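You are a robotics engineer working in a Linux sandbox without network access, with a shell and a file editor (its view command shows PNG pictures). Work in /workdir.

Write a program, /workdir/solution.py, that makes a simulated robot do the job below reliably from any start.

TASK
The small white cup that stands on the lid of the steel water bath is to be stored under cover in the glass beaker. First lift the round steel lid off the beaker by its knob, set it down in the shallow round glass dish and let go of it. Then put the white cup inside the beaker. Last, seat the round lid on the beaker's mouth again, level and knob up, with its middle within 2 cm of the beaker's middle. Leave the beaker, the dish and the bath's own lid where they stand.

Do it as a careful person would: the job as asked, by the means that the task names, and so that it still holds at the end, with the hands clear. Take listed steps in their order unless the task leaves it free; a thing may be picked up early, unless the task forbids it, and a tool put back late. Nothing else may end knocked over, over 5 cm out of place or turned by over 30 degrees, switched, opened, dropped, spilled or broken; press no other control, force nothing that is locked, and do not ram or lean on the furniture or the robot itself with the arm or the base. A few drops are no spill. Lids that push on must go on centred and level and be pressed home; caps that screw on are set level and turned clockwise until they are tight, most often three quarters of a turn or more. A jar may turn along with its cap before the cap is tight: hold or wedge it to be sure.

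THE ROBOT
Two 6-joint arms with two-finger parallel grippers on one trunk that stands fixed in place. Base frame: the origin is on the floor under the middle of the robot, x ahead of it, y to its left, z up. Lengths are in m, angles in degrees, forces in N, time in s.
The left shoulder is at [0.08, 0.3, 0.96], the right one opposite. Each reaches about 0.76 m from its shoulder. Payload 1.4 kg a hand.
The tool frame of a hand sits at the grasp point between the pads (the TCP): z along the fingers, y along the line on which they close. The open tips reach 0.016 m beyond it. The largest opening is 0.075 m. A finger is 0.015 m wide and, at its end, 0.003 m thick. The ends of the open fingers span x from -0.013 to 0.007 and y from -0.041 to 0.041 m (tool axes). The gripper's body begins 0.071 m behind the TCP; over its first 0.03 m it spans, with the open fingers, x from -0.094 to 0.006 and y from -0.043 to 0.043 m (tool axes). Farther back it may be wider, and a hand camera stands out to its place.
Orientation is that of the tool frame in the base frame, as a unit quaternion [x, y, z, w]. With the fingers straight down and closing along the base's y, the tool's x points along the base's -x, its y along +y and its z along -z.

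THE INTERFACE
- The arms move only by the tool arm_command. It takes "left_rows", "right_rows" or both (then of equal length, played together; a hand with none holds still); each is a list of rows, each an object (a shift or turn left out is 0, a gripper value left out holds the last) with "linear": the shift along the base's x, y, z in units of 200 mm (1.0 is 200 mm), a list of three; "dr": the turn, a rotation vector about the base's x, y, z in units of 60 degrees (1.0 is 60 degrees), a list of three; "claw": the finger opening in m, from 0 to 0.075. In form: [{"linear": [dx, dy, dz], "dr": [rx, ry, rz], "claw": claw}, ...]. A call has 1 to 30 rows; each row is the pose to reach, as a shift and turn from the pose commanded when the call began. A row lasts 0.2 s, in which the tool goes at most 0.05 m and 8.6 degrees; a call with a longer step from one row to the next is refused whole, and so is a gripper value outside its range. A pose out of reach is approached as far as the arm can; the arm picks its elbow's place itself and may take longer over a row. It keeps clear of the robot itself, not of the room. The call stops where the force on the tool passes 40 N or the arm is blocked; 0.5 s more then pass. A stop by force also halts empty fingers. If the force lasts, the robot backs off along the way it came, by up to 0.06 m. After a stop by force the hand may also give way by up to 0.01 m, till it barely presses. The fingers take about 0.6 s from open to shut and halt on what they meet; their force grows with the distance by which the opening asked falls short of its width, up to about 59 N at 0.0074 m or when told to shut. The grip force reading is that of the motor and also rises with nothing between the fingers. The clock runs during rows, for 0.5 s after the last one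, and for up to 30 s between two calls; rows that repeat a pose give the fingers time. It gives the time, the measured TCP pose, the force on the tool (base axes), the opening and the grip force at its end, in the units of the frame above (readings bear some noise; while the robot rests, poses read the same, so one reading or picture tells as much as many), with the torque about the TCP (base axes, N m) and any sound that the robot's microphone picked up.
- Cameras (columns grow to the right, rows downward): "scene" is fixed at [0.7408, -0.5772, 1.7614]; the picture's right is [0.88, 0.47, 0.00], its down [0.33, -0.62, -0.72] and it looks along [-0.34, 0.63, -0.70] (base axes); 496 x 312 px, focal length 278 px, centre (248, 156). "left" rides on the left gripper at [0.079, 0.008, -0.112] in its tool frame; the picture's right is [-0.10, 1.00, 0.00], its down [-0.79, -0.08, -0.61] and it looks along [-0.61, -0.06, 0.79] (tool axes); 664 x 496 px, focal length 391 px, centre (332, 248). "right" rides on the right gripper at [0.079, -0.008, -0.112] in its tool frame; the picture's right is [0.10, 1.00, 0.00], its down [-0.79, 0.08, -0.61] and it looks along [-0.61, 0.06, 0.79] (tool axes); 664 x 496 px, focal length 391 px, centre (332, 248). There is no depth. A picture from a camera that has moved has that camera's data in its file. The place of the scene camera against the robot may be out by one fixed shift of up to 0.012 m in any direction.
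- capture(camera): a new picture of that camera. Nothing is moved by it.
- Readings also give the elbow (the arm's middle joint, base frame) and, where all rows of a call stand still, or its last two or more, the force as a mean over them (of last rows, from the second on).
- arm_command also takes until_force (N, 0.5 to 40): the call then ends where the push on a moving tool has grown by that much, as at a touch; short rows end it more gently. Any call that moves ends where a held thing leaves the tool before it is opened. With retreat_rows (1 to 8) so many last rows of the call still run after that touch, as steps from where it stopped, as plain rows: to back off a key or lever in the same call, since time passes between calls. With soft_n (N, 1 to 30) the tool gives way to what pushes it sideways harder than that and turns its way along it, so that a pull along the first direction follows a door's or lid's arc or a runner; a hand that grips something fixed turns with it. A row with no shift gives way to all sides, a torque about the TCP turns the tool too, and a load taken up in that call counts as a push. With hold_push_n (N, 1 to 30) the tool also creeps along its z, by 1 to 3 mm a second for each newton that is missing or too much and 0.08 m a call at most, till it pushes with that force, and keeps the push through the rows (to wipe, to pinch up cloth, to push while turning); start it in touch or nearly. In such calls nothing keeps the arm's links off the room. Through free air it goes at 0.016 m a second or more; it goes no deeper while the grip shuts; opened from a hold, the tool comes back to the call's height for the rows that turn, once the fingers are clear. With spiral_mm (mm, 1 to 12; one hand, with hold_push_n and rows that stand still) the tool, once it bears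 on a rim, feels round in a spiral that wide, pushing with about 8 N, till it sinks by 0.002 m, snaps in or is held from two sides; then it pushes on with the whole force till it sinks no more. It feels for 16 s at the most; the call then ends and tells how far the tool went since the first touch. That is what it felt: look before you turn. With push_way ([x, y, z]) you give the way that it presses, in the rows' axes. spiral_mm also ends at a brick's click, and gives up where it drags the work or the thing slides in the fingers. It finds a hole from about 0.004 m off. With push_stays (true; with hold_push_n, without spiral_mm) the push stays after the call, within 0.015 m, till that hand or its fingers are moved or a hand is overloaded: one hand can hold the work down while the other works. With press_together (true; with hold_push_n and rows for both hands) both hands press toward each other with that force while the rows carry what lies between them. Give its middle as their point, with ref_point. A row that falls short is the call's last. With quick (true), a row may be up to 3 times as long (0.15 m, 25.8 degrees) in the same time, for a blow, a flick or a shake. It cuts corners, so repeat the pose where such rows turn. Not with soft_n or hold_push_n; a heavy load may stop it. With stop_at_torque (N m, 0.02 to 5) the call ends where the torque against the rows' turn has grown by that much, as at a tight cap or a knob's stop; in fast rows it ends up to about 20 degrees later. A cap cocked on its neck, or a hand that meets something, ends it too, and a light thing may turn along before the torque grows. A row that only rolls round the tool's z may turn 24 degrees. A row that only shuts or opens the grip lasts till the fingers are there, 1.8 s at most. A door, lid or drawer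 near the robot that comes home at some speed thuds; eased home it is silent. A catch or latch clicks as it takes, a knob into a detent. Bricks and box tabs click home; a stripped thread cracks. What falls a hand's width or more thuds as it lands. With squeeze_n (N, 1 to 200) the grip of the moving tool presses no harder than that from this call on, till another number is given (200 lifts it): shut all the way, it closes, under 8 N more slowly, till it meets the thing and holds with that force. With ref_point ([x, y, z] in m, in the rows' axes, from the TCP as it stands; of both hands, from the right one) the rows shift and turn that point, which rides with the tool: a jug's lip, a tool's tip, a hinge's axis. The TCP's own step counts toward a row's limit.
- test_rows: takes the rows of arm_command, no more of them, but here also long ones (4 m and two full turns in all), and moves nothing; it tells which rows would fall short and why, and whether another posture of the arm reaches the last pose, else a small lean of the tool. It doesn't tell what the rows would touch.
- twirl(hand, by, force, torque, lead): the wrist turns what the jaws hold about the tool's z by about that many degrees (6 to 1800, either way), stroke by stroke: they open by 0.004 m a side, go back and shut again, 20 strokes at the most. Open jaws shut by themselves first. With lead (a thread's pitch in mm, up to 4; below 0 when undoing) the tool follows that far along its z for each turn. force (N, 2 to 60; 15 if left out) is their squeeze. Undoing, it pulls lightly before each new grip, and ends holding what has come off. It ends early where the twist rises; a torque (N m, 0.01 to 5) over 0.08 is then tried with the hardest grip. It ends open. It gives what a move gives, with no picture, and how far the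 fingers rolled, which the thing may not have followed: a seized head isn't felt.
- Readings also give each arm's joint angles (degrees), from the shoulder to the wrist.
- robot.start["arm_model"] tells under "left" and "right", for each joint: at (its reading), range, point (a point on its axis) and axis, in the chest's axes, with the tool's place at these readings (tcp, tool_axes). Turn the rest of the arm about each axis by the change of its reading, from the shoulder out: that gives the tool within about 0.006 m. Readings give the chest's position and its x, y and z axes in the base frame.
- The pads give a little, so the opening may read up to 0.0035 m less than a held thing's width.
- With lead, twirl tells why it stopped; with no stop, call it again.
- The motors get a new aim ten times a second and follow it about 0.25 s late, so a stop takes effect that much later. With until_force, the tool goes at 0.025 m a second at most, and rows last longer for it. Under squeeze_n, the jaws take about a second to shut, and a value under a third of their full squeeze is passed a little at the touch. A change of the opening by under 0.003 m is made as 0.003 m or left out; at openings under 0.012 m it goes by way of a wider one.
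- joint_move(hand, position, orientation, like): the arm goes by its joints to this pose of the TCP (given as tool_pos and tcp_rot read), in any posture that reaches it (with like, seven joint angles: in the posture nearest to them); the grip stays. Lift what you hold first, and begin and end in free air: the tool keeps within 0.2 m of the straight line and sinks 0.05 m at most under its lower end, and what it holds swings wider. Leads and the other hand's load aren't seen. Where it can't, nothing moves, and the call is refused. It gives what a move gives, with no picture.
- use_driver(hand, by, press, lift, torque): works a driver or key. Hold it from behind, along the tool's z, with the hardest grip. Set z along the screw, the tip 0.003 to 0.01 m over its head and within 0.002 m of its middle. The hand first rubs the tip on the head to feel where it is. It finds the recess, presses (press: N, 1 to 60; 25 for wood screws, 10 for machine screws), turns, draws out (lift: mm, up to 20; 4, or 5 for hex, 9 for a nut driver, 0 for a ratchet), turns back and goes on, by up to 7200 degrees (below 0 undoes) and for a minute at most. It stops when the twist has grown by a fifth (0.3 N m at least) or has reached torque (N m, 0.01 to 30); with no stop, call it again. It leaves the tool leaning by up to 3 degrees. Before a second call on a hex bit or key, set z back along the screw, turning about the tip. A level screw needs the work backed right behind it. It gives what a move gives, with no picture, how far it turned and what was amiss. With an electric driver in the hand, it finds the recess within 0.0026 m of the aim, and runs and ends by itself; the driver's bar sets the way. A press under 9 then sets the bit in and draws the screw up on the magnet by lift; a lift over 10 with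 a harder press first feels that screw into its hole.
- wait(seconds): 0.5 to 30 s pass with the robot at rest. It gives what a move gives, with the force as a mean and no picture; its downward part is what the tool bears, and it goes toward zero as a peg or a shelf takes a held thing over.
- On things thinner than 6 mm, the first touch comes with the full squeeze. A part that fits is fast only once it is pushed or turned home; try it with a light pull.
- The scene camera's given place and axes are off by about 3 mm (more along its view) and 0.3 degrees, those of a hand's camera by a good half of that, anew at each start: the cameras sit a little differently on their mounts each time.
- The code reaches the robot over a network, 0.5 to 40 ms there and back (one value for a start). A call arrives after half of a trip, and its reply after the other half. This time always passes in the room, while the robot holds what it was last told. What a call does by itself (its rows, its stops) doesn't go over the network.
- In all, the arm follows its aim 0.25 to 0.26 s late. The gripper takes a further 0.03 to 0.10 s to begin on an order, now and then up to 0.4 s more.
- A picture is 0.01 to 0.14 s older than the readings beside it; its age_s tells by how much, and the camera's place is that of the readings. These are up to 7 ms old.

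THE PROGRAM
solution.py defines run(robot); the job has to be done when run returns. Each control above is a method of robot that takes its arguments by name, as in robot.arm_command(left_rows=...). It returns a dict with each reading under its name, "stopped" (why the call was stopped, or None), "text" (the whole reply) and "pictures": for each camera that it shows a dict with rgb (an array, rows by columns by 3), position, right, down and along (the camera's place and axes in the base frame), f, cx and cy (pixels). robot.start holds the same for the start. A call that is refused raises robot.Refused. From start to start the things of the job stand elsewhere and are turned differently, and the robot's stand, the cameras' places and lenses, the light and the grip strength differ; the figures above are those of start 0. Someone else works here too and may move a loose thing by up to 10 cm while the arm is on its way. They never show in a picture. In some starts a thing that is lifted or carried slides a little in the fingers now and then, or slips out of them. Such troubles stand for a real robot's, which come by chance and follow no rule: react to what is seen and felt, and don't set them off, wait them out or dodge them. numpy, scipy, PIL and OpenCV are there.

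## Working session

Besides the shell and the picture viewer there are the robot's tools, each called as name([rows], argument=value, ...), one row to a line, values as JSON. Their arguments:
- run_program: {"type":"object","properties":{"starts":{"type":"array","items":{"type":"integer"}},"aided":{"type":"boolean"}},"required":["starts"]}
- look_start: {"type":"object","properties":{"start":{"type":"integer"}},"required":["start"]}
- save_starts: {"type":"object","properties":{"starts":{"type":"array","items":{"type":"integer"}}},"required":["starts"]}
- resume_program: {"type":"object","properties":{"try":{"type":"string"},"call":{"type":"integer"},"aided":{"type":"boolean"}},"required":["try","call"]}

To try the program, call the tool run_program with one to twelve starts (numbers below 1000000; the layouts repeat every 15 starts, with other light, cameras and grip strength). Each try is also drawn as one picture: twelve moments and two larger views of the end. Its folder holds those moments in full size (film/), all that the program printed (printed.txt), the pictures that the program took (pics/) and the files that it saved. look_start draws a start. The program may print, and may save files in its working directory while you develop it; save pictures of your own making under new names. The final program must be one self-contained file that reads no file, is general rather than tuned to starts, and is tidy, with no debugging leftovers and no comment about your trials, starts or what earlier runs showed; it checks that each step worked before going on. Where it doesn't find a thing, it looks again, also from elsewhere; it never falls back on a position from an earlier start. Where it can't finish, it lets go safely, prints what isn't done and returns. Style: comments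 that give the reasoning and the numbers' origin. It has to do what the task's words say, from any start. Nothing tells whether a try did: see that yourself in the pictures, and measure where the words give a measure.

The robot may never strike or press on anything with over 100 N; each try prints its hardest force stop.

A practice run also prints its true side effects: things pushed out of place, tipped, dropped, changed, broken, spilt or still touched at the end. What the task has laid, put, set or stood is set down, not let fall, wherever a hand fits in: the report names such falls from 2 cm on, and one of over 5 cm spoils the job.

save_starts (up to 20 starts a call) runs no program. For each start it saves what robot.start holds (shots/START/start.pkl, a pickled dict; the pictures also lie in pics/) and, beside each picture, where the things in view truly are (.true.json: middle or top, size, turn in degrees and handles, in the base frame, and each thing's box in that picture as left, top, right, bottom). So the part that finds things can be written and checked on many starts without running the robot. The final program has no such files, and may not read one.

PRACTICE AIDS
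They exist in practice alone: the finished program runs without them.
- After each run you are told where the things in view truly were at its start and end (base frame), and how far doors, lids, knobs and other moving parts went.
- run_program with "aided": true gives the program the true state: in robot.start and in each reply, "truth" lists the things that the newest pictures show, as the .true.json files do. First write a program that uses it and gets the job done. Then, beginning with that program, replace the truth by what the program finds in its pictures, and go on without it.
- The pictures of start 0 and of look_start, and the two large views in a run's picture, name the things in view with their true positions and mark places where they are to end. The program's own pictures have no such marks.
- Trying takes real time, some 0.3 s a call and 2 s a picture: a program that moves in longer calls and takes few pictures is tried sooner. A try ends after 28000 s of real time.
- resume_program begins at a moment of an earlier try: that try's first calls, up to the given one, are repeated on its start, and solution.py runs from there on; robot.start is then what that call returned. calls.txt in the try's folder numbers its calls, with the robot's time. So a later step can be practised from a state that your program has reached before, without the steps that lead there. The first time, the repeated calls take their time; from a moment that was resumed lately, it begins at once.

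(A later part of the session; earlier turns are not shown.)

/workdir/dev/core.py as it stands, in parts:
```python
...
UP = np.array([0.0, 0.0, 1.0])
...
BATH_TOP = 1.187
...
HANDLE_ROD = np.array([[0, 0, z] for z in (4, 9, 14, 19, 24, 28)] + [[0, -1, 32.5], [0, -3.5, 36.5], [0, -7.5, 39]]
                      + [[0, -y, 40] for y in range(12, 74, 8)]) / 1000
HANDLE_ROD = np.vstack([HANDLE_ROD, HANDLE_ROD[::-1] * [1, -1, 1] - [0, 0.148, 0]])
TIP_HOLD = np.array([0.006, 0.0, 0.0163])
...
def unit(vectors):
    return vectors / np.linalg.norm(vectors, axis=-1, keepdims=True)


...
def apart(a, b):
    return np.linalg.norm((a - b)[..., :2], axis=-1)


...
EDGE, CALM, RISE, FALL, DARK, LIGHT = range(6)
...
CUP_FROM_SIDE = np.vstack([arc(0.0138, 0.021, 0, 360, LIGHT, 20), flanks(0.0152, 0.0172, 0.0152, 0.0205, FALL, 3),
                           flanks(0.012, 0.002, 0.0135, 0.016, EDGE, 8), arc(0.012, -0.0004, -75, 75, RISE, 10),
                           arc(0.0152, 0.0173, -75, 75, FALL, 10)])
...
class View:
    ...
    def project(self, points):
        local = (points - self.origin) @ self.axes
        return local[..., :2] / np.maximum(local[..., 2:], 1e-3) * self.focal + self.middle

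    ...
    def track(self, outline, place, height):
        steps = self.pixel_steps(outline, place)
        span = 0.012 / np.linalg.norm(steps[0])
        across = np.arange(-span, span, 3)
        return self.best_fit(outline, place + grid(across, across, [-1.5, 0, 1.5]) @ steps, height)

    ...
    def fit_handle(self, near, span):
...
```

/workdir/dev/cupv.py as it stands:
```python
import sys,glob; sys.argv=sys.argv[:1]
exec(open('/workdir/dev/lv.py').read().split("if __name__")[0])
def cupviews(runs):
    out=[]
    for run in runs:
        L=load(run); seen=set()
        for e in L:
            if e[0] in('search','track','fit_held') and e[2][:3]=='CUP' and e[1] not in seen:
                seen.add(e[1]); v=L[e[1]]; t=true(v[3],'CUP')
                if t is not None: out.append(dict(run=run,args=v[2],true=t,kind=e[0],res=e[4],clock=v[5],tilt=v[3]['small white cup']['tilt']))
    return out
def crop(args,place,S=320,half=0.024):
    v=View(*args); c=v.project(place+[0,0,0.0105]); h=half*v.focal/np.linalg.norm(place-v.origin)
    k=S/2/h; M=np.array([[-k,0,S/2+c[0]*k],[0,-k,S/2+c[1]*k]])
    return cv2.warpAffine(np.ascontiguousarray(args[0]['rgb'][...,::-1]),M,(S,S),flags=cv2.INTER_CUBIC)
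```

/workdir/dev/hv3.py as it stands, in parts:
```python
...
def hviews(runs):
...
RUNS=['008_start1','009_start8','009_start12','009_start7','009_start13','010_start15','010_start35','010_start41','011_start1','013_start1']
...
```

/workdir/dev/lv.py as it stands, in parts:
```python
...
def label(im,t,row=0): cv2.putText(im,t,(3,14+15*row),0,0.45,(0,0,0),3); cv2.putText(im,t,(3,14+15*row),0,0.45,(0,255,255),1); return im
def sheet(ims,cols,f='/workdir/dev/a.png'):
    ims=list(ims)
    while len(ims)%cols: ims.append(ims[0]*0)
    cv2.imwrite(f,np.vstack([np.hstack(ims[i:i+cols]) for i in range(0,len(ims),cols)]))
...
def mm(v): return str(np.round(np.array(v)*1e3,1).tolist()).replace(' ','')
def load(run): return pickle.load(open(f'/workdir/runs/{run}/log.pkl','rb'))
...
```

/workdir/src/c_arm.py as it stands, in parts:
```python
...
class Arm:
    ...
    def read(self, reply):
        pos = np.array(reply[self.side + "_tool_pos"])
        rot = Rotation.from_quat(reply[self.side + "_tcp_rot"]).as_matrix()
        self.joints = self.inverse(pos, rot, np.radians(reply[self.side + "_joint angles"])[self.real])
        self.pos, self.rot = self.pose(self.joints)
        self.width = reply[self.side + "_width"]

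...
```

```bash
cd /workdir && python dev/lv.py 015_start8 38 200 -p; echo; python dev/lv.py 015_start41 38 125 | grep -v claw
```

```text
40s #29 right claw 0.0 -> 0.0199 22.2
46s #34 fit_held LID 0.45 err [2.2,-0.9,1.0] tilt [ 0.3 -0.2] slid [0.3,-1.1,-1.7]
46s #34 track DISH 0.36 err [2.0,-1.4,0.2] chg [-1.8,-2.0,2.7]
51s #38 right claw 0.04 -> 0.0399 0.1
53s #40 track LID 0.38 err [2.6,-1.1,0.2] chg [1.6,-1.7,1.0]
56s #43 handle 0.21 chg [-1.6,-4.1,0.1] err [0.8,0.2,1.4] true cup [0.0,0.0,0.0] 0
56s #43 search CUP_FRO 0.39 err [-1.0,-1.2,2.2]
58s #45 handle 0.19 chg [-0.7,3.4,-1.3] err [0.1,3.6,0.2] true cup [0.0,0.0,0.0] 0
58s #45 track CUP_FRO 0.43 err [4.0,0.8,0.2] chg [5.7,-1.5,0.0]
58s #45 plan [0.004, -0.003, 0.0] Stance(yaw=np.int64(-27), pitch=np.int64(86), roll=np.int64(4)) 0.037 [0.0027, -0.0014, 0.011] [-0.0802, 0.0409, 0.08] None 0.0113
61s #46 left claw 0.037 -> 0.0371 0.0
76s #57 left claw 0.0 -> 0.0294 6.7
92s #67 left claw 0.05 -> 0.0504 0.2
98s #70 right claw 0.019 -> 0.0199 0.0
105s #75 track CUP_FRO 0.59 err [4.9,0.4,-2.9] chg [7.9,-0.6,-2.9]
109s #79 track CUP_FRO 0.55 err [1.7,1.7,-0.3] chg [-3.2,1.3,2.6]
110s #81 track CUP_FRO 0.59 err [2.5,1.9,-1.4] chg [0.9,0.2,-1.2]
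114s #83 right claw 0.0 -> 0.0063 53.8
120s #88 fit_held CUP_FRO 0.62 err [-0.9,-0.8,4.1] tilt [-5.0 -3.6] slid [-3.5,-0.1,4.7]
120s #88 track BEAKER 0.70 err [-0.1,-2.0,0.7] chg [0.2,-1.9,-0.5]
127s #93 right claw 0.012 -> 0.0123 0.1
131s #97 right claw 0.05 -> 0.05 0.1
136s #102 track LID 0.38 err [3.2,-1.3,-0.7] chg [0.6,-0.2,-0.9]
140s #106 track LID 0.37 err [1.6,0.4,-0.0] chg [1.4,0.7,0.7]
147s #107 right claw 0.0 -> 0.0287 22.6
147s #107 TROUBLE the fingers have missed the lid seize<take_lid<move_lid
148s #108 right claw 0.05 -> 0.0497 0.1
149s #110 track LID 0.36 err [2.0,-1.5,0.5] chg [1.4,-6.8,0.6]
152s #113 track LID 0.36 err [2.3,-1.6,-1.4] chg [1.3,-0.1,-1.9]
157s #114 right claw 0.0 -> 0.028 22.6
157s #114 TROUBLE the fingers have missed the lid seize<take_lid<move_lid
158s #115 right claw 0.05 -> 0.05 0.0
160s #117 track LID 0.34 err [2.4,-2.0,0.4] chg [2.1,-6.5,1.8]
162s #119 track LID 0.36 err [2.9,-1.0,-0.7] chg [2.6,-0.9,-1.1]
167s #120 right claw 0.0 -> 0.0276 21.1
167s #120 TROUBLE the fingers have missed the lid seize<take_lid<move_lid
168s #121 right claw 0.05 -> 0.0497 0.0
170s #123 track LID 0.38 err [2.2,-1.7,0.1] chg [1.2,4.3,0.8]
174s #127 track LID 0.20 err [-12.6,4.3,1.6] chg [5.3,8.0,0.5]
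174s #127 search LID 0.27 err [0.6,1.4,-0.4]
178s #131 track LID 0.19 err [-7.2,1.7,1.0] chg [9.2,2.4,1.4]
178s #131 search LID 0.26 err [0.6,2.9,-2.5]
182s #134 STOP stopped in row 3 (right hand): the force on the tool passed its limit at 40 N (the readings are from after the stop); the commanded pose is now the measured one
182s #134 TROUBLE the right arm stopped: stopped in row 3 (right hand): the force on the tool passed its limit at 40 N (the readings are from after the stop); the commanded pose is now the measured one send<move<go

45s #33 fit_held LID 0.38 err [-0.0,-4.5,0.8] tilt [ 0.7 -0.5] slid [-1.0,-1.3,1.0]
45s #33 track DISH 0.29 err [0.4,-5.2,-1.0] chg [0.4,1.8,0.9]
51s #38 track LID 0.34 err [0.6,-6.1,1.0] chg [2.2,-1.9,3.0]
54s #41 handle 0.14 chg [11.3,-2.5,0.7] err [-4.6,5.9,2.1] true cup [0.0,0.0,0.0] 0
54s #41 search CUP_FRO 0.39 err [-2.2,1.4,1.3]
57s #43 handle 0.14 chg [9.7,-5.4,-4.9] err [5.1,0.5,-2.8] true cup [0.0,0.0,0.0] 0
57s #43 track CUP_FRO 0.30 err [-0.9,2.2,-2.8] chg [-8.3,6.2,0.0]
57s #43 search CUP_FRO 0.30 err [-0.7,2.3,-2.2]
57s #43 plan [-0.006, 0.002, 0.0] Stance(yaw=np.int64(-15), pitch=np.int64(68), roll=np.int64(0)) 0.037 [0.0029, -0.0008, 0.011] [-0.0869, 0.0233, 0.045] None 0.011
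72s #52 TROUBLE the fingers have missed the cup seize<reach_for_cup<fetch_cup
79s #58 handle 0.16 chg [-5.9,2.7,3.5] err [-0.8,3.2,0.7] true cup [-55.0,2.0,0.0] 0
79s #58 search CUP_FRO 0.51 err [1.1,0.1,0.2]
82s #60 handle 0.17 chg [-1.8,1.8,1.4] err [-2.6,5.0,2.1] true cup [-55.0,2.0,0.0] 0
82s #60 track CUP_FRO 0.34 err [-1.8,1.2,2.1] chg [-1.1,-0.7,0.0]
84s #62 handle 0.08 chg [5.1,1.0,-0.2] err [2.4,6.0,1.9] true cup [-55.0,2.0,0.0] 0
84s #62 track CUP_FRO 0.32 err [1.3,1.7,1.9] chg [-1.9,-0.5,0.0]
84s #62 plan [-0.056, -0.002, 0.0] Stance(yaw=np.int64(-12), pitch=np.int64(54), roll=np.int64(0)) 0.037 [0.0029, -0.0006, 0.011] [-0.088, 0.0187, 0.045] None 0.0118
```

```bash
cd /workdir && python dev/lv.py 015_start8 128 200 -m -p -f | cut -c1-150; python - <<'E'
import pickle
L=pickle.load(open('/workdir/runs/015_start8/log.pkl','rb'))
for e in L:
    if e[0]=='view' and e[5]>30: print(round(e[5]),[(k[:5],e[3][k]['centre']) for k in ('plug','petri dish','small white cup') if k in e[3]])
E
```

```text
129s #94 r to [521.1,-132.2,999.5] err [-0.6,0.1,3.9] p20 w12.3 attempt
130s #95 r to [520.6,-132.1,1040.0] err [2.3,1.9,-1.7] p26 w12.3 attempt
131s #97 right claw 0.05 -> 0.05 0.1
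132s #98 r to [521.6,-130.5,1062.7] err [-1.1,-1.7,-0.4] p30 w50.0 take_lid
134s #99 r to [521.2,-315.6,1062.5] err [0.6,-0.9,-2.1] p32 w50.0 take_lid
135s #100 r to [546.7,-315.6,1062.5] err [0.3,0.5,0.9] p32 w50.0 take_lid
136s #101 r to [546.7,-315.6,973.7] err [-0.0,-0.5,-0.0] p32 w50.0 take_lid
136s #102 track LID 0.38 err [3.2,-1.3,-0.7] chg [0.6,-0.2,-0.9]
139s #103 r to [577.4,-316.2,932.8] err [-2.7,0.3,3.4] p32 w50.0 approach
140s #104 r to [577.4,-316.2,932.8] err [-0.9,-0.0,2.9] p32 w50.0 approach
140s #105 r to [577.4,-316.2,932.8] err [1.6,0.4,1.6] p32 w50.0 approach
140s #106 track LID 0.37 err [1.6,0.4,-0.0] chg [1.4,0.7,0.7]
147s #107 right claw 0.0 -> 0.0287 22.6
147s #107 TROUBLE the fingers have missed the lid seize<take_lid<move_lid
148s #108 right claw 0.05 -> 0.0497 0.1
149s #109 r to [548.6,-315.1,973.4] err [-1.4,-1.3,-5.7] p33 w49.7 take_lid
149s #110 track LID 0.36 err [2.0,-1.5,0.5] chg [1.4,-6.8,0.6]
151s #111 r to [580.0,-322.4,934.0] err [0.6,1.1,3.7] p33 w49.7 approach
152s #112 r to [580.0,-322.4,934.0] err [1.2,0.5,-0.2] p33 w49.7 approach
152s #113 track LID 0.36 err [2.3,-1.6,-1.4] chg [1.3,-0.1,-1.9]
157s #114 right claw 0.0 -> 0.028 22.6
157s #114 TROUBLE the fingers have missed the lid seize<take_lid<move_lid
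158s #115 right claw 0.05 -> 0.05 0.0
160s #116 r to [551.3,-321.8,972.0] err [-4.8,0.4,-3.8] p33 w50.0 take_lid
160s #117 track LID 0.34 err [2.4,-2.0,0.4] chg [2.1,-6.5,1.8]
162s #118 r to [583.4,-328.9,933.8] err [0.6,0.4,0.8] p33 w50.0 approach
162s #119 track LID 0.36 err [2.9,-1.0,-0.7] chg [2.6,-0.9,-1.1]
167s #120 right claw 0.0 -> 0.0276 21.1
167s #120 TROUBLE the fingers have missed the lid seize<take_lid<move_lid
168s #121 right claw 0.05 -> 0.0497 0.0
170s #122 r to [555.8,-328.9,972.6] err [-2.9,-1.1,-3.2] p34 w49.7 take_lid
170s #123 track LID 0.38 err [2.2,-1.7,0.1] chg [1.2,4.3,0.8]
172s #124 r to [587.0,-325.5,933.4] err [4.2,-0.7,12.2] p34 w49.7 approach
173s #125 r to [587.0,-325.5,933.4] err [5.8,-0.8,11.1] p34 w49.7 approach
174s #126 r to [587.0,-325.5,933.4] err [6.1,-1.3,10.1] p34 w49.7 approach
174s #127 track LID 0.20 err [-12.6,4.3,1.6] chg [5.3,8.0,0.5]
174s #127 search LID 0.27 err [0.6,1.4,-0.4]
176s #128 r to [605.4,-320.5,932.0] err [3.2,-4.0,11.0] p34 w49.7 approach
177s #129 r to [605.4,-320.5,932.0] err [5.0,-3.3,10.2] p34 w49.7 approach
178s #130 r to [605.4,-320.5,932.0] err [6.4,-2.8,8.9] p34 w49.7 approach
178s #131 track LID 0.19 err [-7.2,1.7,1.0] chg [9.2,2.4,1.4]
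178s #131 search LID 0.26 err [0.6,2.9,-2.5]
180s #132 r to [622.5,-316.9,929.8] err [7.0,-2.1,10.5] p34 w49.7 approach
181s #133 r to [622.5,-316.9,929.8] err [8.0,-2.2,9.8] p34 w49.7 approach
182s #134 STOP stopped in row 3 (right hand): the force on the tool passed its limit at 40 N (the readings are from after the stop); the commanded pos
182s #134 TROUBLE the right arm stopped: stopped in row 3 (right hand): the force on the tool passed its limit at 40 N (the readings are from after th
182s #134 r to [622.5,-316.9,929.8] err [5.8,-2.6,-0.7] p34 w49.7 approach
33 [('plug', [0.519, -0.132, 1.008]), ('petri', [0.579, -0.313, 0.907]), ('small', [0.619, 0.335, 1.198])]
37 [('plug', [0.519, -0.132, 1.008]), ('petri', [0.579, -0.313, 0.907]), ('small', [0.619, 0.335, 1.198])]
46 [('plug', [0.579, -0.313, 0.948]), ('petri', [0.579, -0.313, 0.907]), ('small', [0.619, 0.335, 1.198])]
53 [('plug', [0.58, -0.315, 0.917]), ('petri', [0.579, -0.313, 0.907]), ('small', [0.619, 0.335, 1.198])]
56 [('plug', [0.58, -0.315, 0.917]), ('petri', [0.579, -0.313, 0.907]), ('small', [0.619, 0.335, 1.198])]
58 [('plug', [0.58, -0.315, 0.917]), ('petri', [0.579, -0.313, 0.907]), ('small', [0.619, 0.335, 1.198])]
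105 [('plug', [0.58, -0.315, 0.917]), ('petri', [0.579, -0.313, 0.907]), ('small', [0.417, -0.021, 0.911])]
109 [('plug', [0.58, -0.315, 0.917]), ('petri', [0.579, -0.313, 0.907]), ('small', [0.417, -0.021, 0.911])]
110 [('plug', [0.58, -0.315, 0.917]), ('petri', [0.579, -0.313, 0.907]), ('small', [0.417, -0.021, 0.911])]
120 [('plug', [0.58, -0.315, 0.917]), ('petri', [0.579, -0.313, 0.907]), ('small', [0.514, -0.133, 1.026])]
130 [('plug', [0.58, -0.315, 0.917]), ('petri', [0.579, -0.313, 0.907]), ('small', [0.53, -0.143, 1.022])]
136 [('plug', [0.58, -0.315, 0.917]), ('petri', [0.579, -0.313, 0.907]), ('small', [0.552, -0.347, 0.959])]
140 [('plug', [0.583, -0.316, 0.917]), ('petri', [0.582, -0.314, 0.907]), ('small', [0.582, -0.345, 0.925])]
149 [('plug', [0.584, -0.321, 0.917]), ('petri', [0.583, -0.32, 0.907]), ('small', [0.552, -0.346, 0.957])]
152 [('plug', [0.585, -0.321, 0.917]), ('petri', [0.584, -0.32, 0.907]), ('small', [0.586, -0.349, 0.924])]
160 [('plug', [0.587, -0.327, 0.917]), ('petri', [0.586, -0.324, 0.907]), ('small', [0.551, -0.35, 0.957])]
162 [('plug', [0.589, -0.329, 0.917]), ('petri', [0.587, -0.326, 0.907]), ('small', [0.587, -0.356, 0.924])]
170 [('plug', [0.591, -0.324, 0.917]), ('petri', [0.588, -0.322, 0.907]), ('small', [0.589, -0.349, 0.922])]
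174 [('plug', [0.611, -0.322, 0.918]), ('petri', [0.608, -0.321, 0.907]), ('small', [0.612, -0.348, 0.922])]
178 [('plug', [0.628, -0.32, 0.918]), ('petri', [0.623, -0.319, 0.907]), ('small', [0.631, -0.346, 0.922])]
```

View /workdir/dev/b.png

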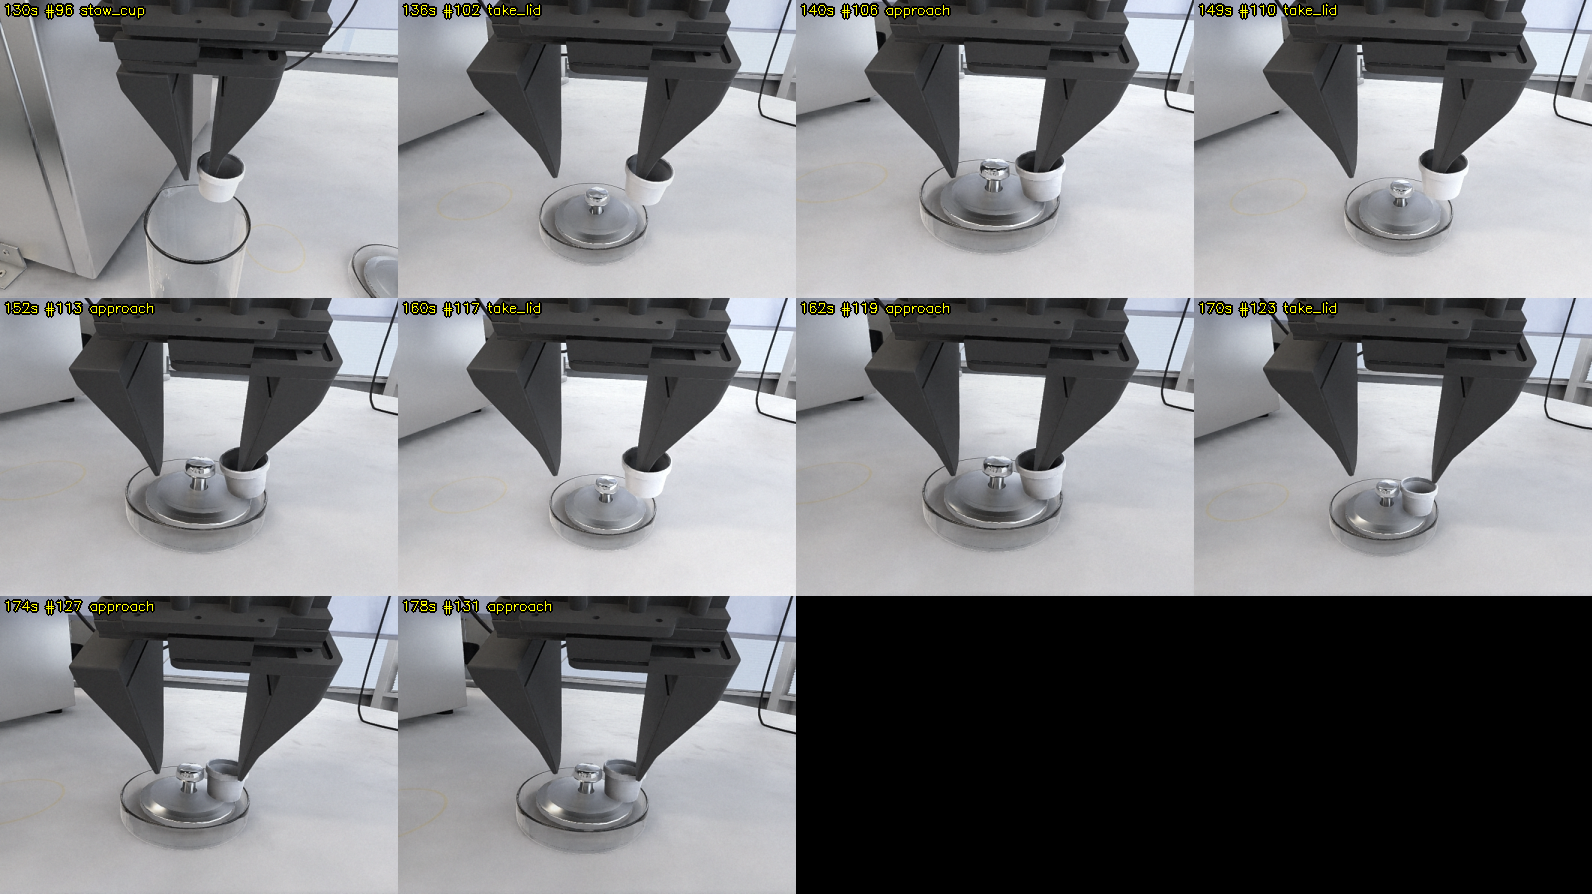

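```bash
cd /workdir && cat > dev/pinch.py <<'E'
import sys,glob; runs=sys.argv[1:]; sys.argv=sys.argv[:1]
exec(open('/workdir/dev/lv.py').read().split("if __name__")[0])
for run in [r.split('/')[-1] for p in runs for r in sorted(glob.glob('/workdir/runs/'+p+'*'))]:
    try: L=load(run)
    except Exception: continue
    mv=None; o=''
    for i,e in enumerate(L):
        if e[0]=='move' and e[1]=='right': mv=e
        if e[0]=='track' and e[2]=='CUP_FROM_ABOVE': est=e[4][0]
        if e[0]=='call' and 'right_rows' in e[3] and e[3].get('squeeze_n',25)<20:
            nxt=[x[4]['right_gripper_force'] for x in L[i:] if x[0]=='call' and x[2]=='arm_command'][:4]
            tip=mv[4]+mv[5]@TIP_HOLD
            o+=' | w %.1f F %s p%.0f tip-cup %s'%(e[4]['right_width']*1e3,nxt,np.degrees(np.arccos(-mv[5][2,2])),mm(tip-est))
        if e[0]=='fit_held' and e[2]=='CUP_FROM_ABOVE':
            tip=mv[4]+mv[5]@TIP_HOLD; o+=' held %s tilt %s'%(mm(tip-e[4][0]),np.degrees(e[4][1][:2]).round())
    if o: print(run,o)
E
python dev/pinch.py 008 009 010 015
```

```text
Traceback (most recent call last):
  File "/workdir/dev/pinch.py", line 13, in <module>
    o+=' | w %.1f F %s p%.0f tip-cup %s'%(e[4]['right_width']*1e3,nxt,np.degrees(np.arccos(-mv[5][2,2])),mm(tip-est))
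                                                                                                                ^^^
NameError: name 'est' is not defined
```

```bash
cd /workdir && sed -i "s/e\[2\]=='CUP_FROM_ABOVE'/e[2][:3]=='CUP'/g" dev/pinch.py && python dev/pinch.py 008 009 010 015
```

```text
008_start1  | w 4.7 F [8.6, 8.2, 9.5, 8.5] p19 tip-cup [-4.8,12.0,11.2] held [-2.1,9.7,18.0] tilt [ 7.0 -4.0] held [-4.2,10.0,19.6] tilt [ 5.0 -3.0]
010_start15  | w 7.0 F [7.5, 6.2, 6.1, 30.5] p30 tip-cup [-4.1,11.8,17.0]
010_start19  | w 6.1 F [6.4, 7.0, 6.9, 6.2] p20 tip-cup [-5.2,10.5,13.6]
010_start22  | w 6.3 F [8.4, 8.3, 9.0, 8.6] p19 tip-cup [-6.8,10.4,12.4] held [-1.9,10.0,10.0] tilt [-2.0 -4.0]
010_start23  | w 5.0 F [51.5, 9.2, 9.8, 9.8] p19 tip-cup [-5.7,9.8,12.8]
010_start27  | w 5.8 F [10.8, 10.7, 10.2, 39.5] p19 tip-cup [-3.8,10.7,13.5] | w 6.0 F [9.6, 9.5, 10.0, 9.4] p20 tip-cup [-5.4,11.3,14.9] held [-3.3,11.1,9.1] tilt [-5.0 -0.0]
010_start28  | w 5.7 F [8.4, 7.7, 8.1, 7.5] p19 tip-cup [-5.7,11.6,14.1] held [-5.0,8.3,11.4] tilt [-1.0 -7.0]
015_start15  | w 6.2 F [35.6, 7.6, 7.7, 7.9] p30 tip-cup [-6.8,10.1,13.7] held [-3.2,8.0,9.8] tilt [-8.0 -9.0]
015_start41  | w 5.7 F [58.4, 9.4, 9.0, 9.0] p19 tip-cup [-7.0,10.0,13.5] held [-4.2,10.3,8.9] tilt [-2.0 -1.0]
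015_start8  | w 6.3 F [53.8, 53.8, 53.9, 53.7] p19 tip-cup [-6.4,9.5,11.3] held [-4.0,9.4,6.0] tilt [-5.0 -4.0]
```

```bash
cd /workdir && cat > dev/hshow.py <<'E'
import sys; runs=sys.argv[1:]
exec(open('/workdir/dev/cupv.py').read())
ims=[]
for run in runs:
    L=load(run)
    for e in L:
        if e[0]=='fit_handle':
            a=L[e[1]][2]; v=View(*a); f,s=e[4]; uv=v.project(f+HANDLE_ROD); c=(uv.max(0)+uv.min(0))/2; k=420/np.ptp(uv[:,0])*.9
            k=min(k,2.6); M=np.array([[-k,0,290+c[0]*k],[0,-k,110+c[1]*k]]); o=cv2.warpAffine(np.ascontiguousarray(a[0]['rgb'][...,::-1]),M,(520,250),flags=cv2.INTER_CUBIC)
            for u in uv@M[:,:2].T+M[:,2]: cv2.circle(o,(int(u[0]*16),int(u[1]*16)),18,(0,0,255),-1,cv2.LINE_AA,4)
            ims.append(label(o,'%s %ds %.2f'%(run[9:],L[e[1]][5],s)))
sheet(ims,3)
E
python dev/hshow.py 015_start41 015_start8
```

```text
(no output)
```

View /workdir/dev/a.png

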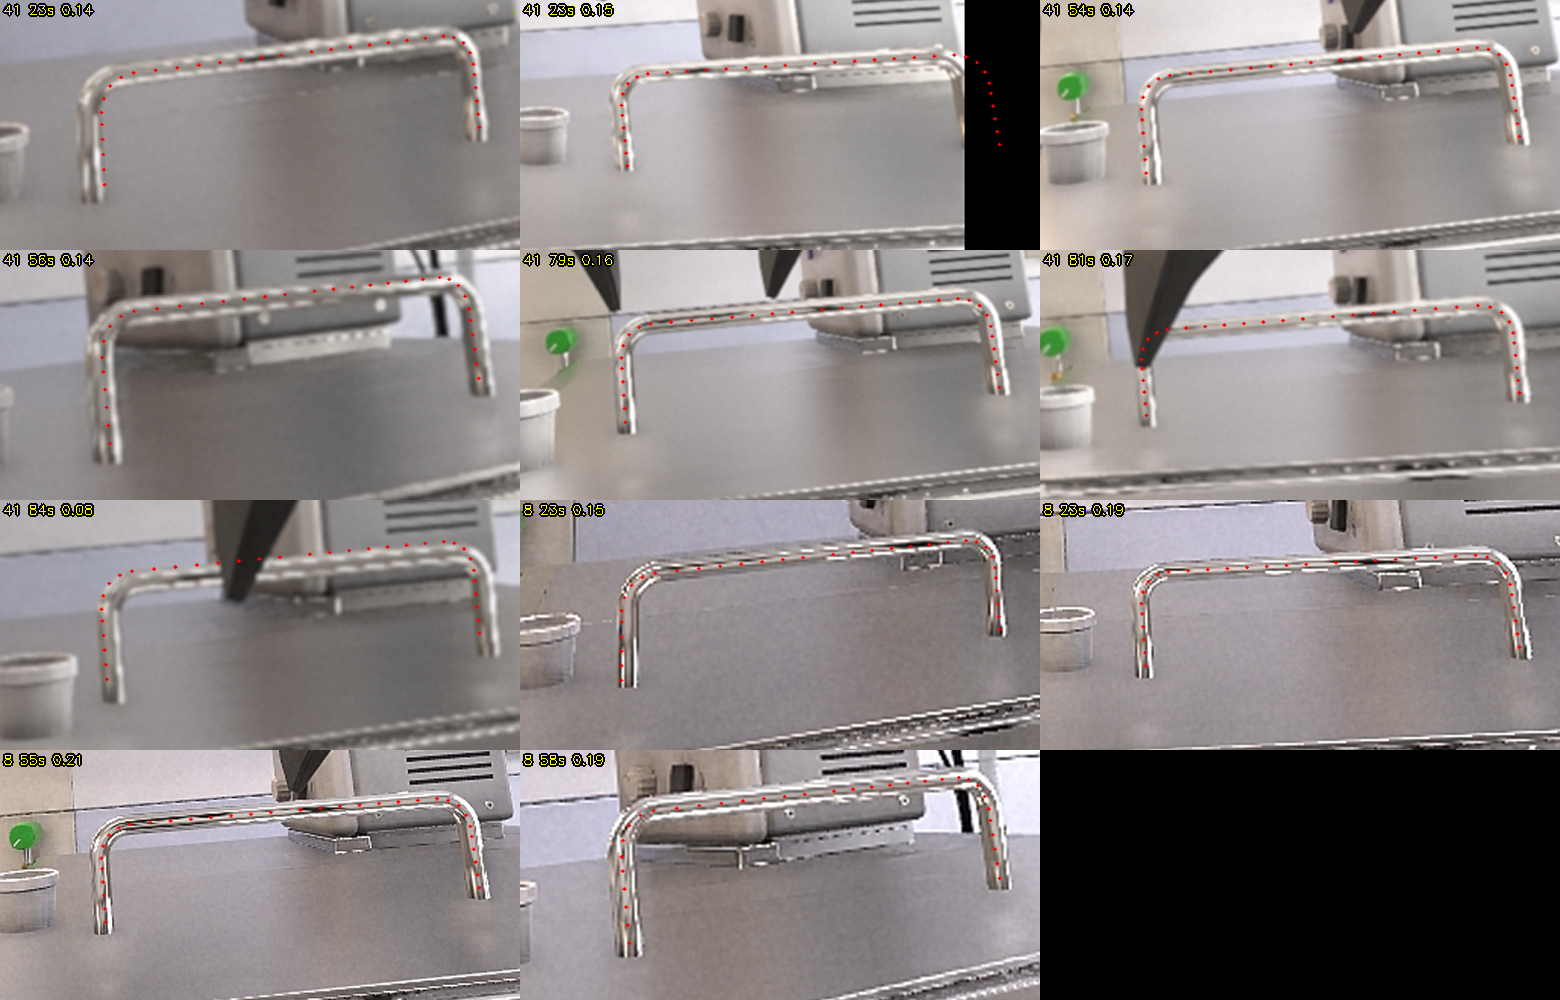

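```bash
cd /workdir && cat > dev/hprof.py <<'E'
__name__='x'; exec(open('/workdir/dev/hv3.py').read())
def allviews():
    S=hviews(RUNS+['015_start15','015_start8','015_start41'])
    return [s for s in S if apart(View(*s['args']).origin,s['cup'])<.37]
def strip(v,a,b,half=.012,n=24):
    P=np.linspace(a,b,n); N=unit(np.cross(b-a,P-v.origin)); s=np.arange(-half,half+1e-6,.00025)
    uv=v.project(P[:,None]+s[None,:,None]*N[:,None]).astype(np.float32)
    return cv2.remap(v.grey,uv,None,cv2.INTER_LINEAR,borderMode=cv2.BORDER_REPLICATE)
E
cat > dev/tmp.py <<'E'
exec(open('/workdir/dev/hprof.py').read())
S=allviews(); print(len(S)); ims=[]
for s in S[::2][:20]+S[-4:]:
    v=View(*s['args']); f,sc=v.fit_handle(s['foot'],[.016,.016,.012])
    im=np.vstack([strip(v,f+[0,0,.028],f+[0,0,-.005],n=66),np.zeros((2,97),np.uint8),strip(v,f+[0,-.148,.028],f+[0,-.148,-.005],n=66),np.zeros((2,97),np.uint8),strip(v,f+[0,-.012,.04],f+[0,-.136,.04],n=66)])
    im=cv2.cvtColor(cv2.resize(im,(130,400),interpolation=cv2.INTER_CUBIC),cv2.COLOR_GRAY2BGR)
    for x in (65-21,65+21): im[::8,x]=(0,0,255)
    ims.append(label(im,s['run'][9:]+' %.2f'%sc))
sheet(ims,12)
E
python dev/tmp.py
```

```text
41
```

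View /workdir/dev/a.png

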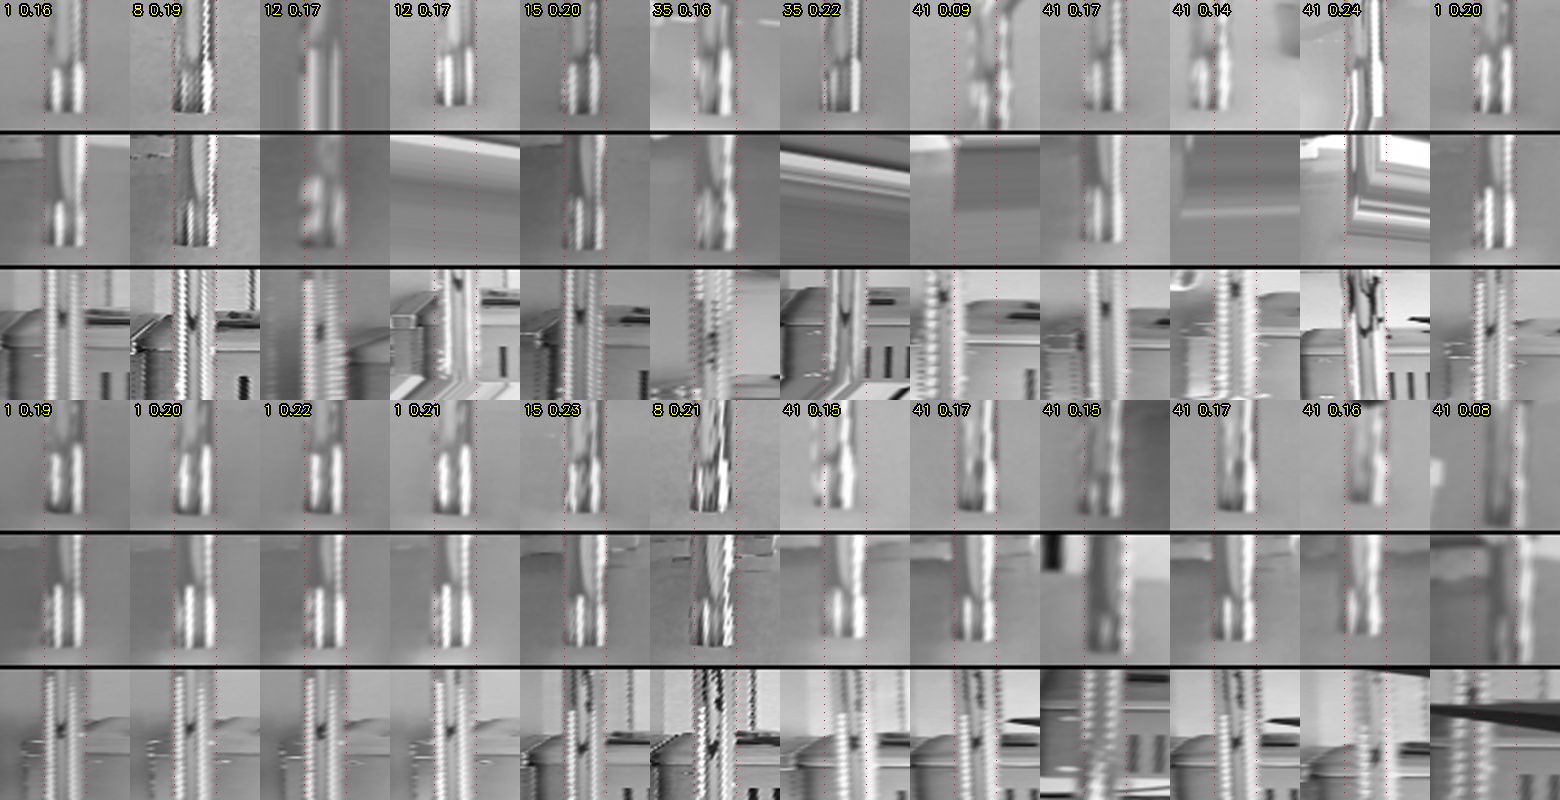

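```bash
cd /workdir && cat > dev/tmp.py <<'E'
exec(open('/workdir/dev/hprof.py').read())
S=allviews()
S=[s for s in S if (lambda uv:(uv>3).all() and (uv<[660,492]).all())(View(*s['args']).project(s['foot']+np.array([[0,-.153,0],[0,.005,0]])))]; print(len(S))
G=np.c_[HANDLE_ROD, np.gradient(HANDLE_ROD, axis=0)]
def legs(zs): return np.array([[0,y,z*1e-3,0,0,1] for y in (0,-.148) for z in zs])
def mk(H0,parts): return np.vstack([np.c_[H0,np.tile([k,sg*o*1e-3],(len(H0),1))] for k,o in parts for sg in (1,-1)])
A=G[np.r_[:10, 13, 20, 24:34]]; B=np.vstack([legs([2,4,6,8,10,12,16,20,25]),G[[6,7,8,9,10,12,14]]]); C=np.vstack([legs([2,4,6,8,10,12,16,20,25]),G[[6,7,8,9,10,12,14,24,25,26]]])
ends=np.array([[-.003,y+d,0,0,1,0,EDGE,0] for y in (0,-.148) for d in (-.002,-.001,0,.001,.002)])
for s in S:
    w=View(*s['args']); s['c']=w.track(CUP_FROM_SIDE,s['cup'],BATH_TOP)[0]
for nm,H in (('A',mk(A,[(EDGE,3.6),(CALM,6)])),('A33',mk(A,[(EDGE,3.3),(CALM,6)])),('B',mk(B,[(EDGE,3.4),(CALM,6)])),('B55',mk(B,[(EDGE,3.4),(CALM,5.5)])),('Bends',np.vstack([mk(B,[(EDGE,3.4),(CALM,6)]),ends])),('Cends',np.vstack([mk(C,[(EDGE,3.4),(CALM,6)]),ends])),('B2',mk(B,[(EDGE,3.4),(CALM,5.3),(CALM,6.5)])),('B0',mk(B,[(EDGE,3.4)]))):
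    HANDLE=H; rng=np.random.default_rng(0); E=[]
    for s in S:
        w=View(*s['args']); f,sc=w.fit_handle(s['foot']+rng.normal(0,.004,3),[.024,.016,.012]); ray=unit(s['cup']-w.origin); side=unit(np.cross(UP,ray)); up=np.cross(ray,side)
        d=f-s['foot']; dc=s['c']-s['cup']; rf=unit(s['foot']-w.origin)
        E.append([d@rf*1e3,(d@unit(np.cross(UP,rf))-dc@side)*1e3,(d@np.cross(rf,unit(np.cross(UP,rf)))-dc@up)*1e3,sc])
    E=np.array(E); print(nm,E.mean(0).round(2).tolist(),E.std(0).round(2).tolist(),np.abs(E-E.mean(0)).max(0).round(2).tolist())
E
python dev/tmp.py
```

```text
31
A [1.41, 1.02, -0.51, 0.18] [2.58, 1.03, 1.15, 0.03] [6.84, 3.53, 3.46, 0.1]
A33 [0.5, 1.07, -0.85, 0.18] [3.66, 1.28, 1.37, 0.04] [10.6, 3.46, 5.84, 0.08]
B [0.36, 1.14, -0.16, 0.2] [4.49, 1.46, 1.58, 0.03] [15.88, 4.31, 4.75, 0.07]
B55 [1.49, 1.11, 0.74, 0.18] [4.74, 1.27, 2.42, 0.03] [16.52, 3.9, 6.71, 0.07]
Bends [0.21, 1.56, -1.07, 0.19] [4.0, 1.35, 0.98, 0.03] [19.33, 4.54, 2.66, 0.07]
Cends [-0.77, 1.61, -1.06, 0.18] [4.13, 1.19, 1.04, 0.03] [17.13, 4.28, 2.65, 0.08]
B2 [2.04, 0.52, 1.01, 0.07] [5.52, 1.88, 3.18, 0.03] [18.89, 6.45, 10.96, 0.06]
B0 [0.19, 1.53, 0.02, 0.51] [2.54, 1.19, 1.68, 0.05] [6.33, 2.96, 4.5, 0.1]
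```

```bash
cd /workdir && python - <<'E'
s=open('dev/tmp.py').read()
i=s.index("for nm,H in ("); j=s.index("\n",i)
s=s[:i]+"""m0=View.match; FA=[3]
View.match=lambda self,o,p,a=UP,blur=1.1,faint=3.: m0(self,o,p,a,blur,FA[0] if a is None else faint)
A2=np.vstack([A,legs([2,6.5,11.5])])
for nm,H,fa in (('Aends',np.vstack([mk(A,[(EDGE,3.6),(CALM,6)]),ends]),3),('A f1.5',mk(A,[(EDGE,3.6),(CALM,6)]),1.5),('A f8',mk(A,[(EDGE,3.6),(CALM,6)]),8),('A 3.9/6.5',mk(A,[(EDGE,3.9),(CALM,6.5)]),3),('A 3.9/6.5 f1.5',mk(A,[(EDGE,3.9),(CALM,6.5)]),1.5),('A2',np.vstack([mk(A2,[(EDGE,3.8),(CALM,6.5)]),ends]),2),('A3',np.vstack([mk(A,[(EDGE,3.8),(EDGE,3.4),(CALM,6)]),ends]),2),('A0',np.vstack([mk(A,[(EDGE,3.8)]),ends]),2)):
    FA[0]=fa"""+s[j:]
open('dev/tmp.py','w').write(s)
E
python dev/tmp.py
```

```text
31
Aends [-0.96, 1.87, -0.93, 0.17] [3.98, 1.31, 0.79, 0.04] [10.35, 4.72, 2.26, 0.08]
A f1.5 [0.15, 1.29, -0.57, 0.18] [3.53, 1.17, 2.37, 0.04] [11.59, 4.04, 7.36, 0.09]
A f8 [0.7, 1.29, -0.53, 0.15] [3.0, 1.18, 1.02, 0.03] [7.54, 3.74, 3.72, 0.07]
A 3.9/6.5 [0.08, 1.7, -0.39, 0.19] [2.33, 0.8, 0.9, 0.02] [8.78, 1.73, 1.89, 0.05]
A 3.9/6.5 f1.5 [0.19, 1.65, -0.49, 0.2] [2.33, 0.83, 1.13, 0.03] [8.88, 2.14, 3.64, 0.07]
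A2 [-0.36, 1.83, -0.96, 0.2] [2.0, 0.79, 0.85, 0.03] [4.98, 1.73, 3.0, 0.07]
A3 [-0.59, 1.82, -0.92, 0.27] [2.89, 1.13, 0.89, 0.04] [8.19, 2.67, 2.37, 0.07]
A0 [-0.05, 1.99, -1.45, 0.45] [4.68, 1.11, 1.07, 0.05] [12.36, 3.55, 3.06, 0.12]
```

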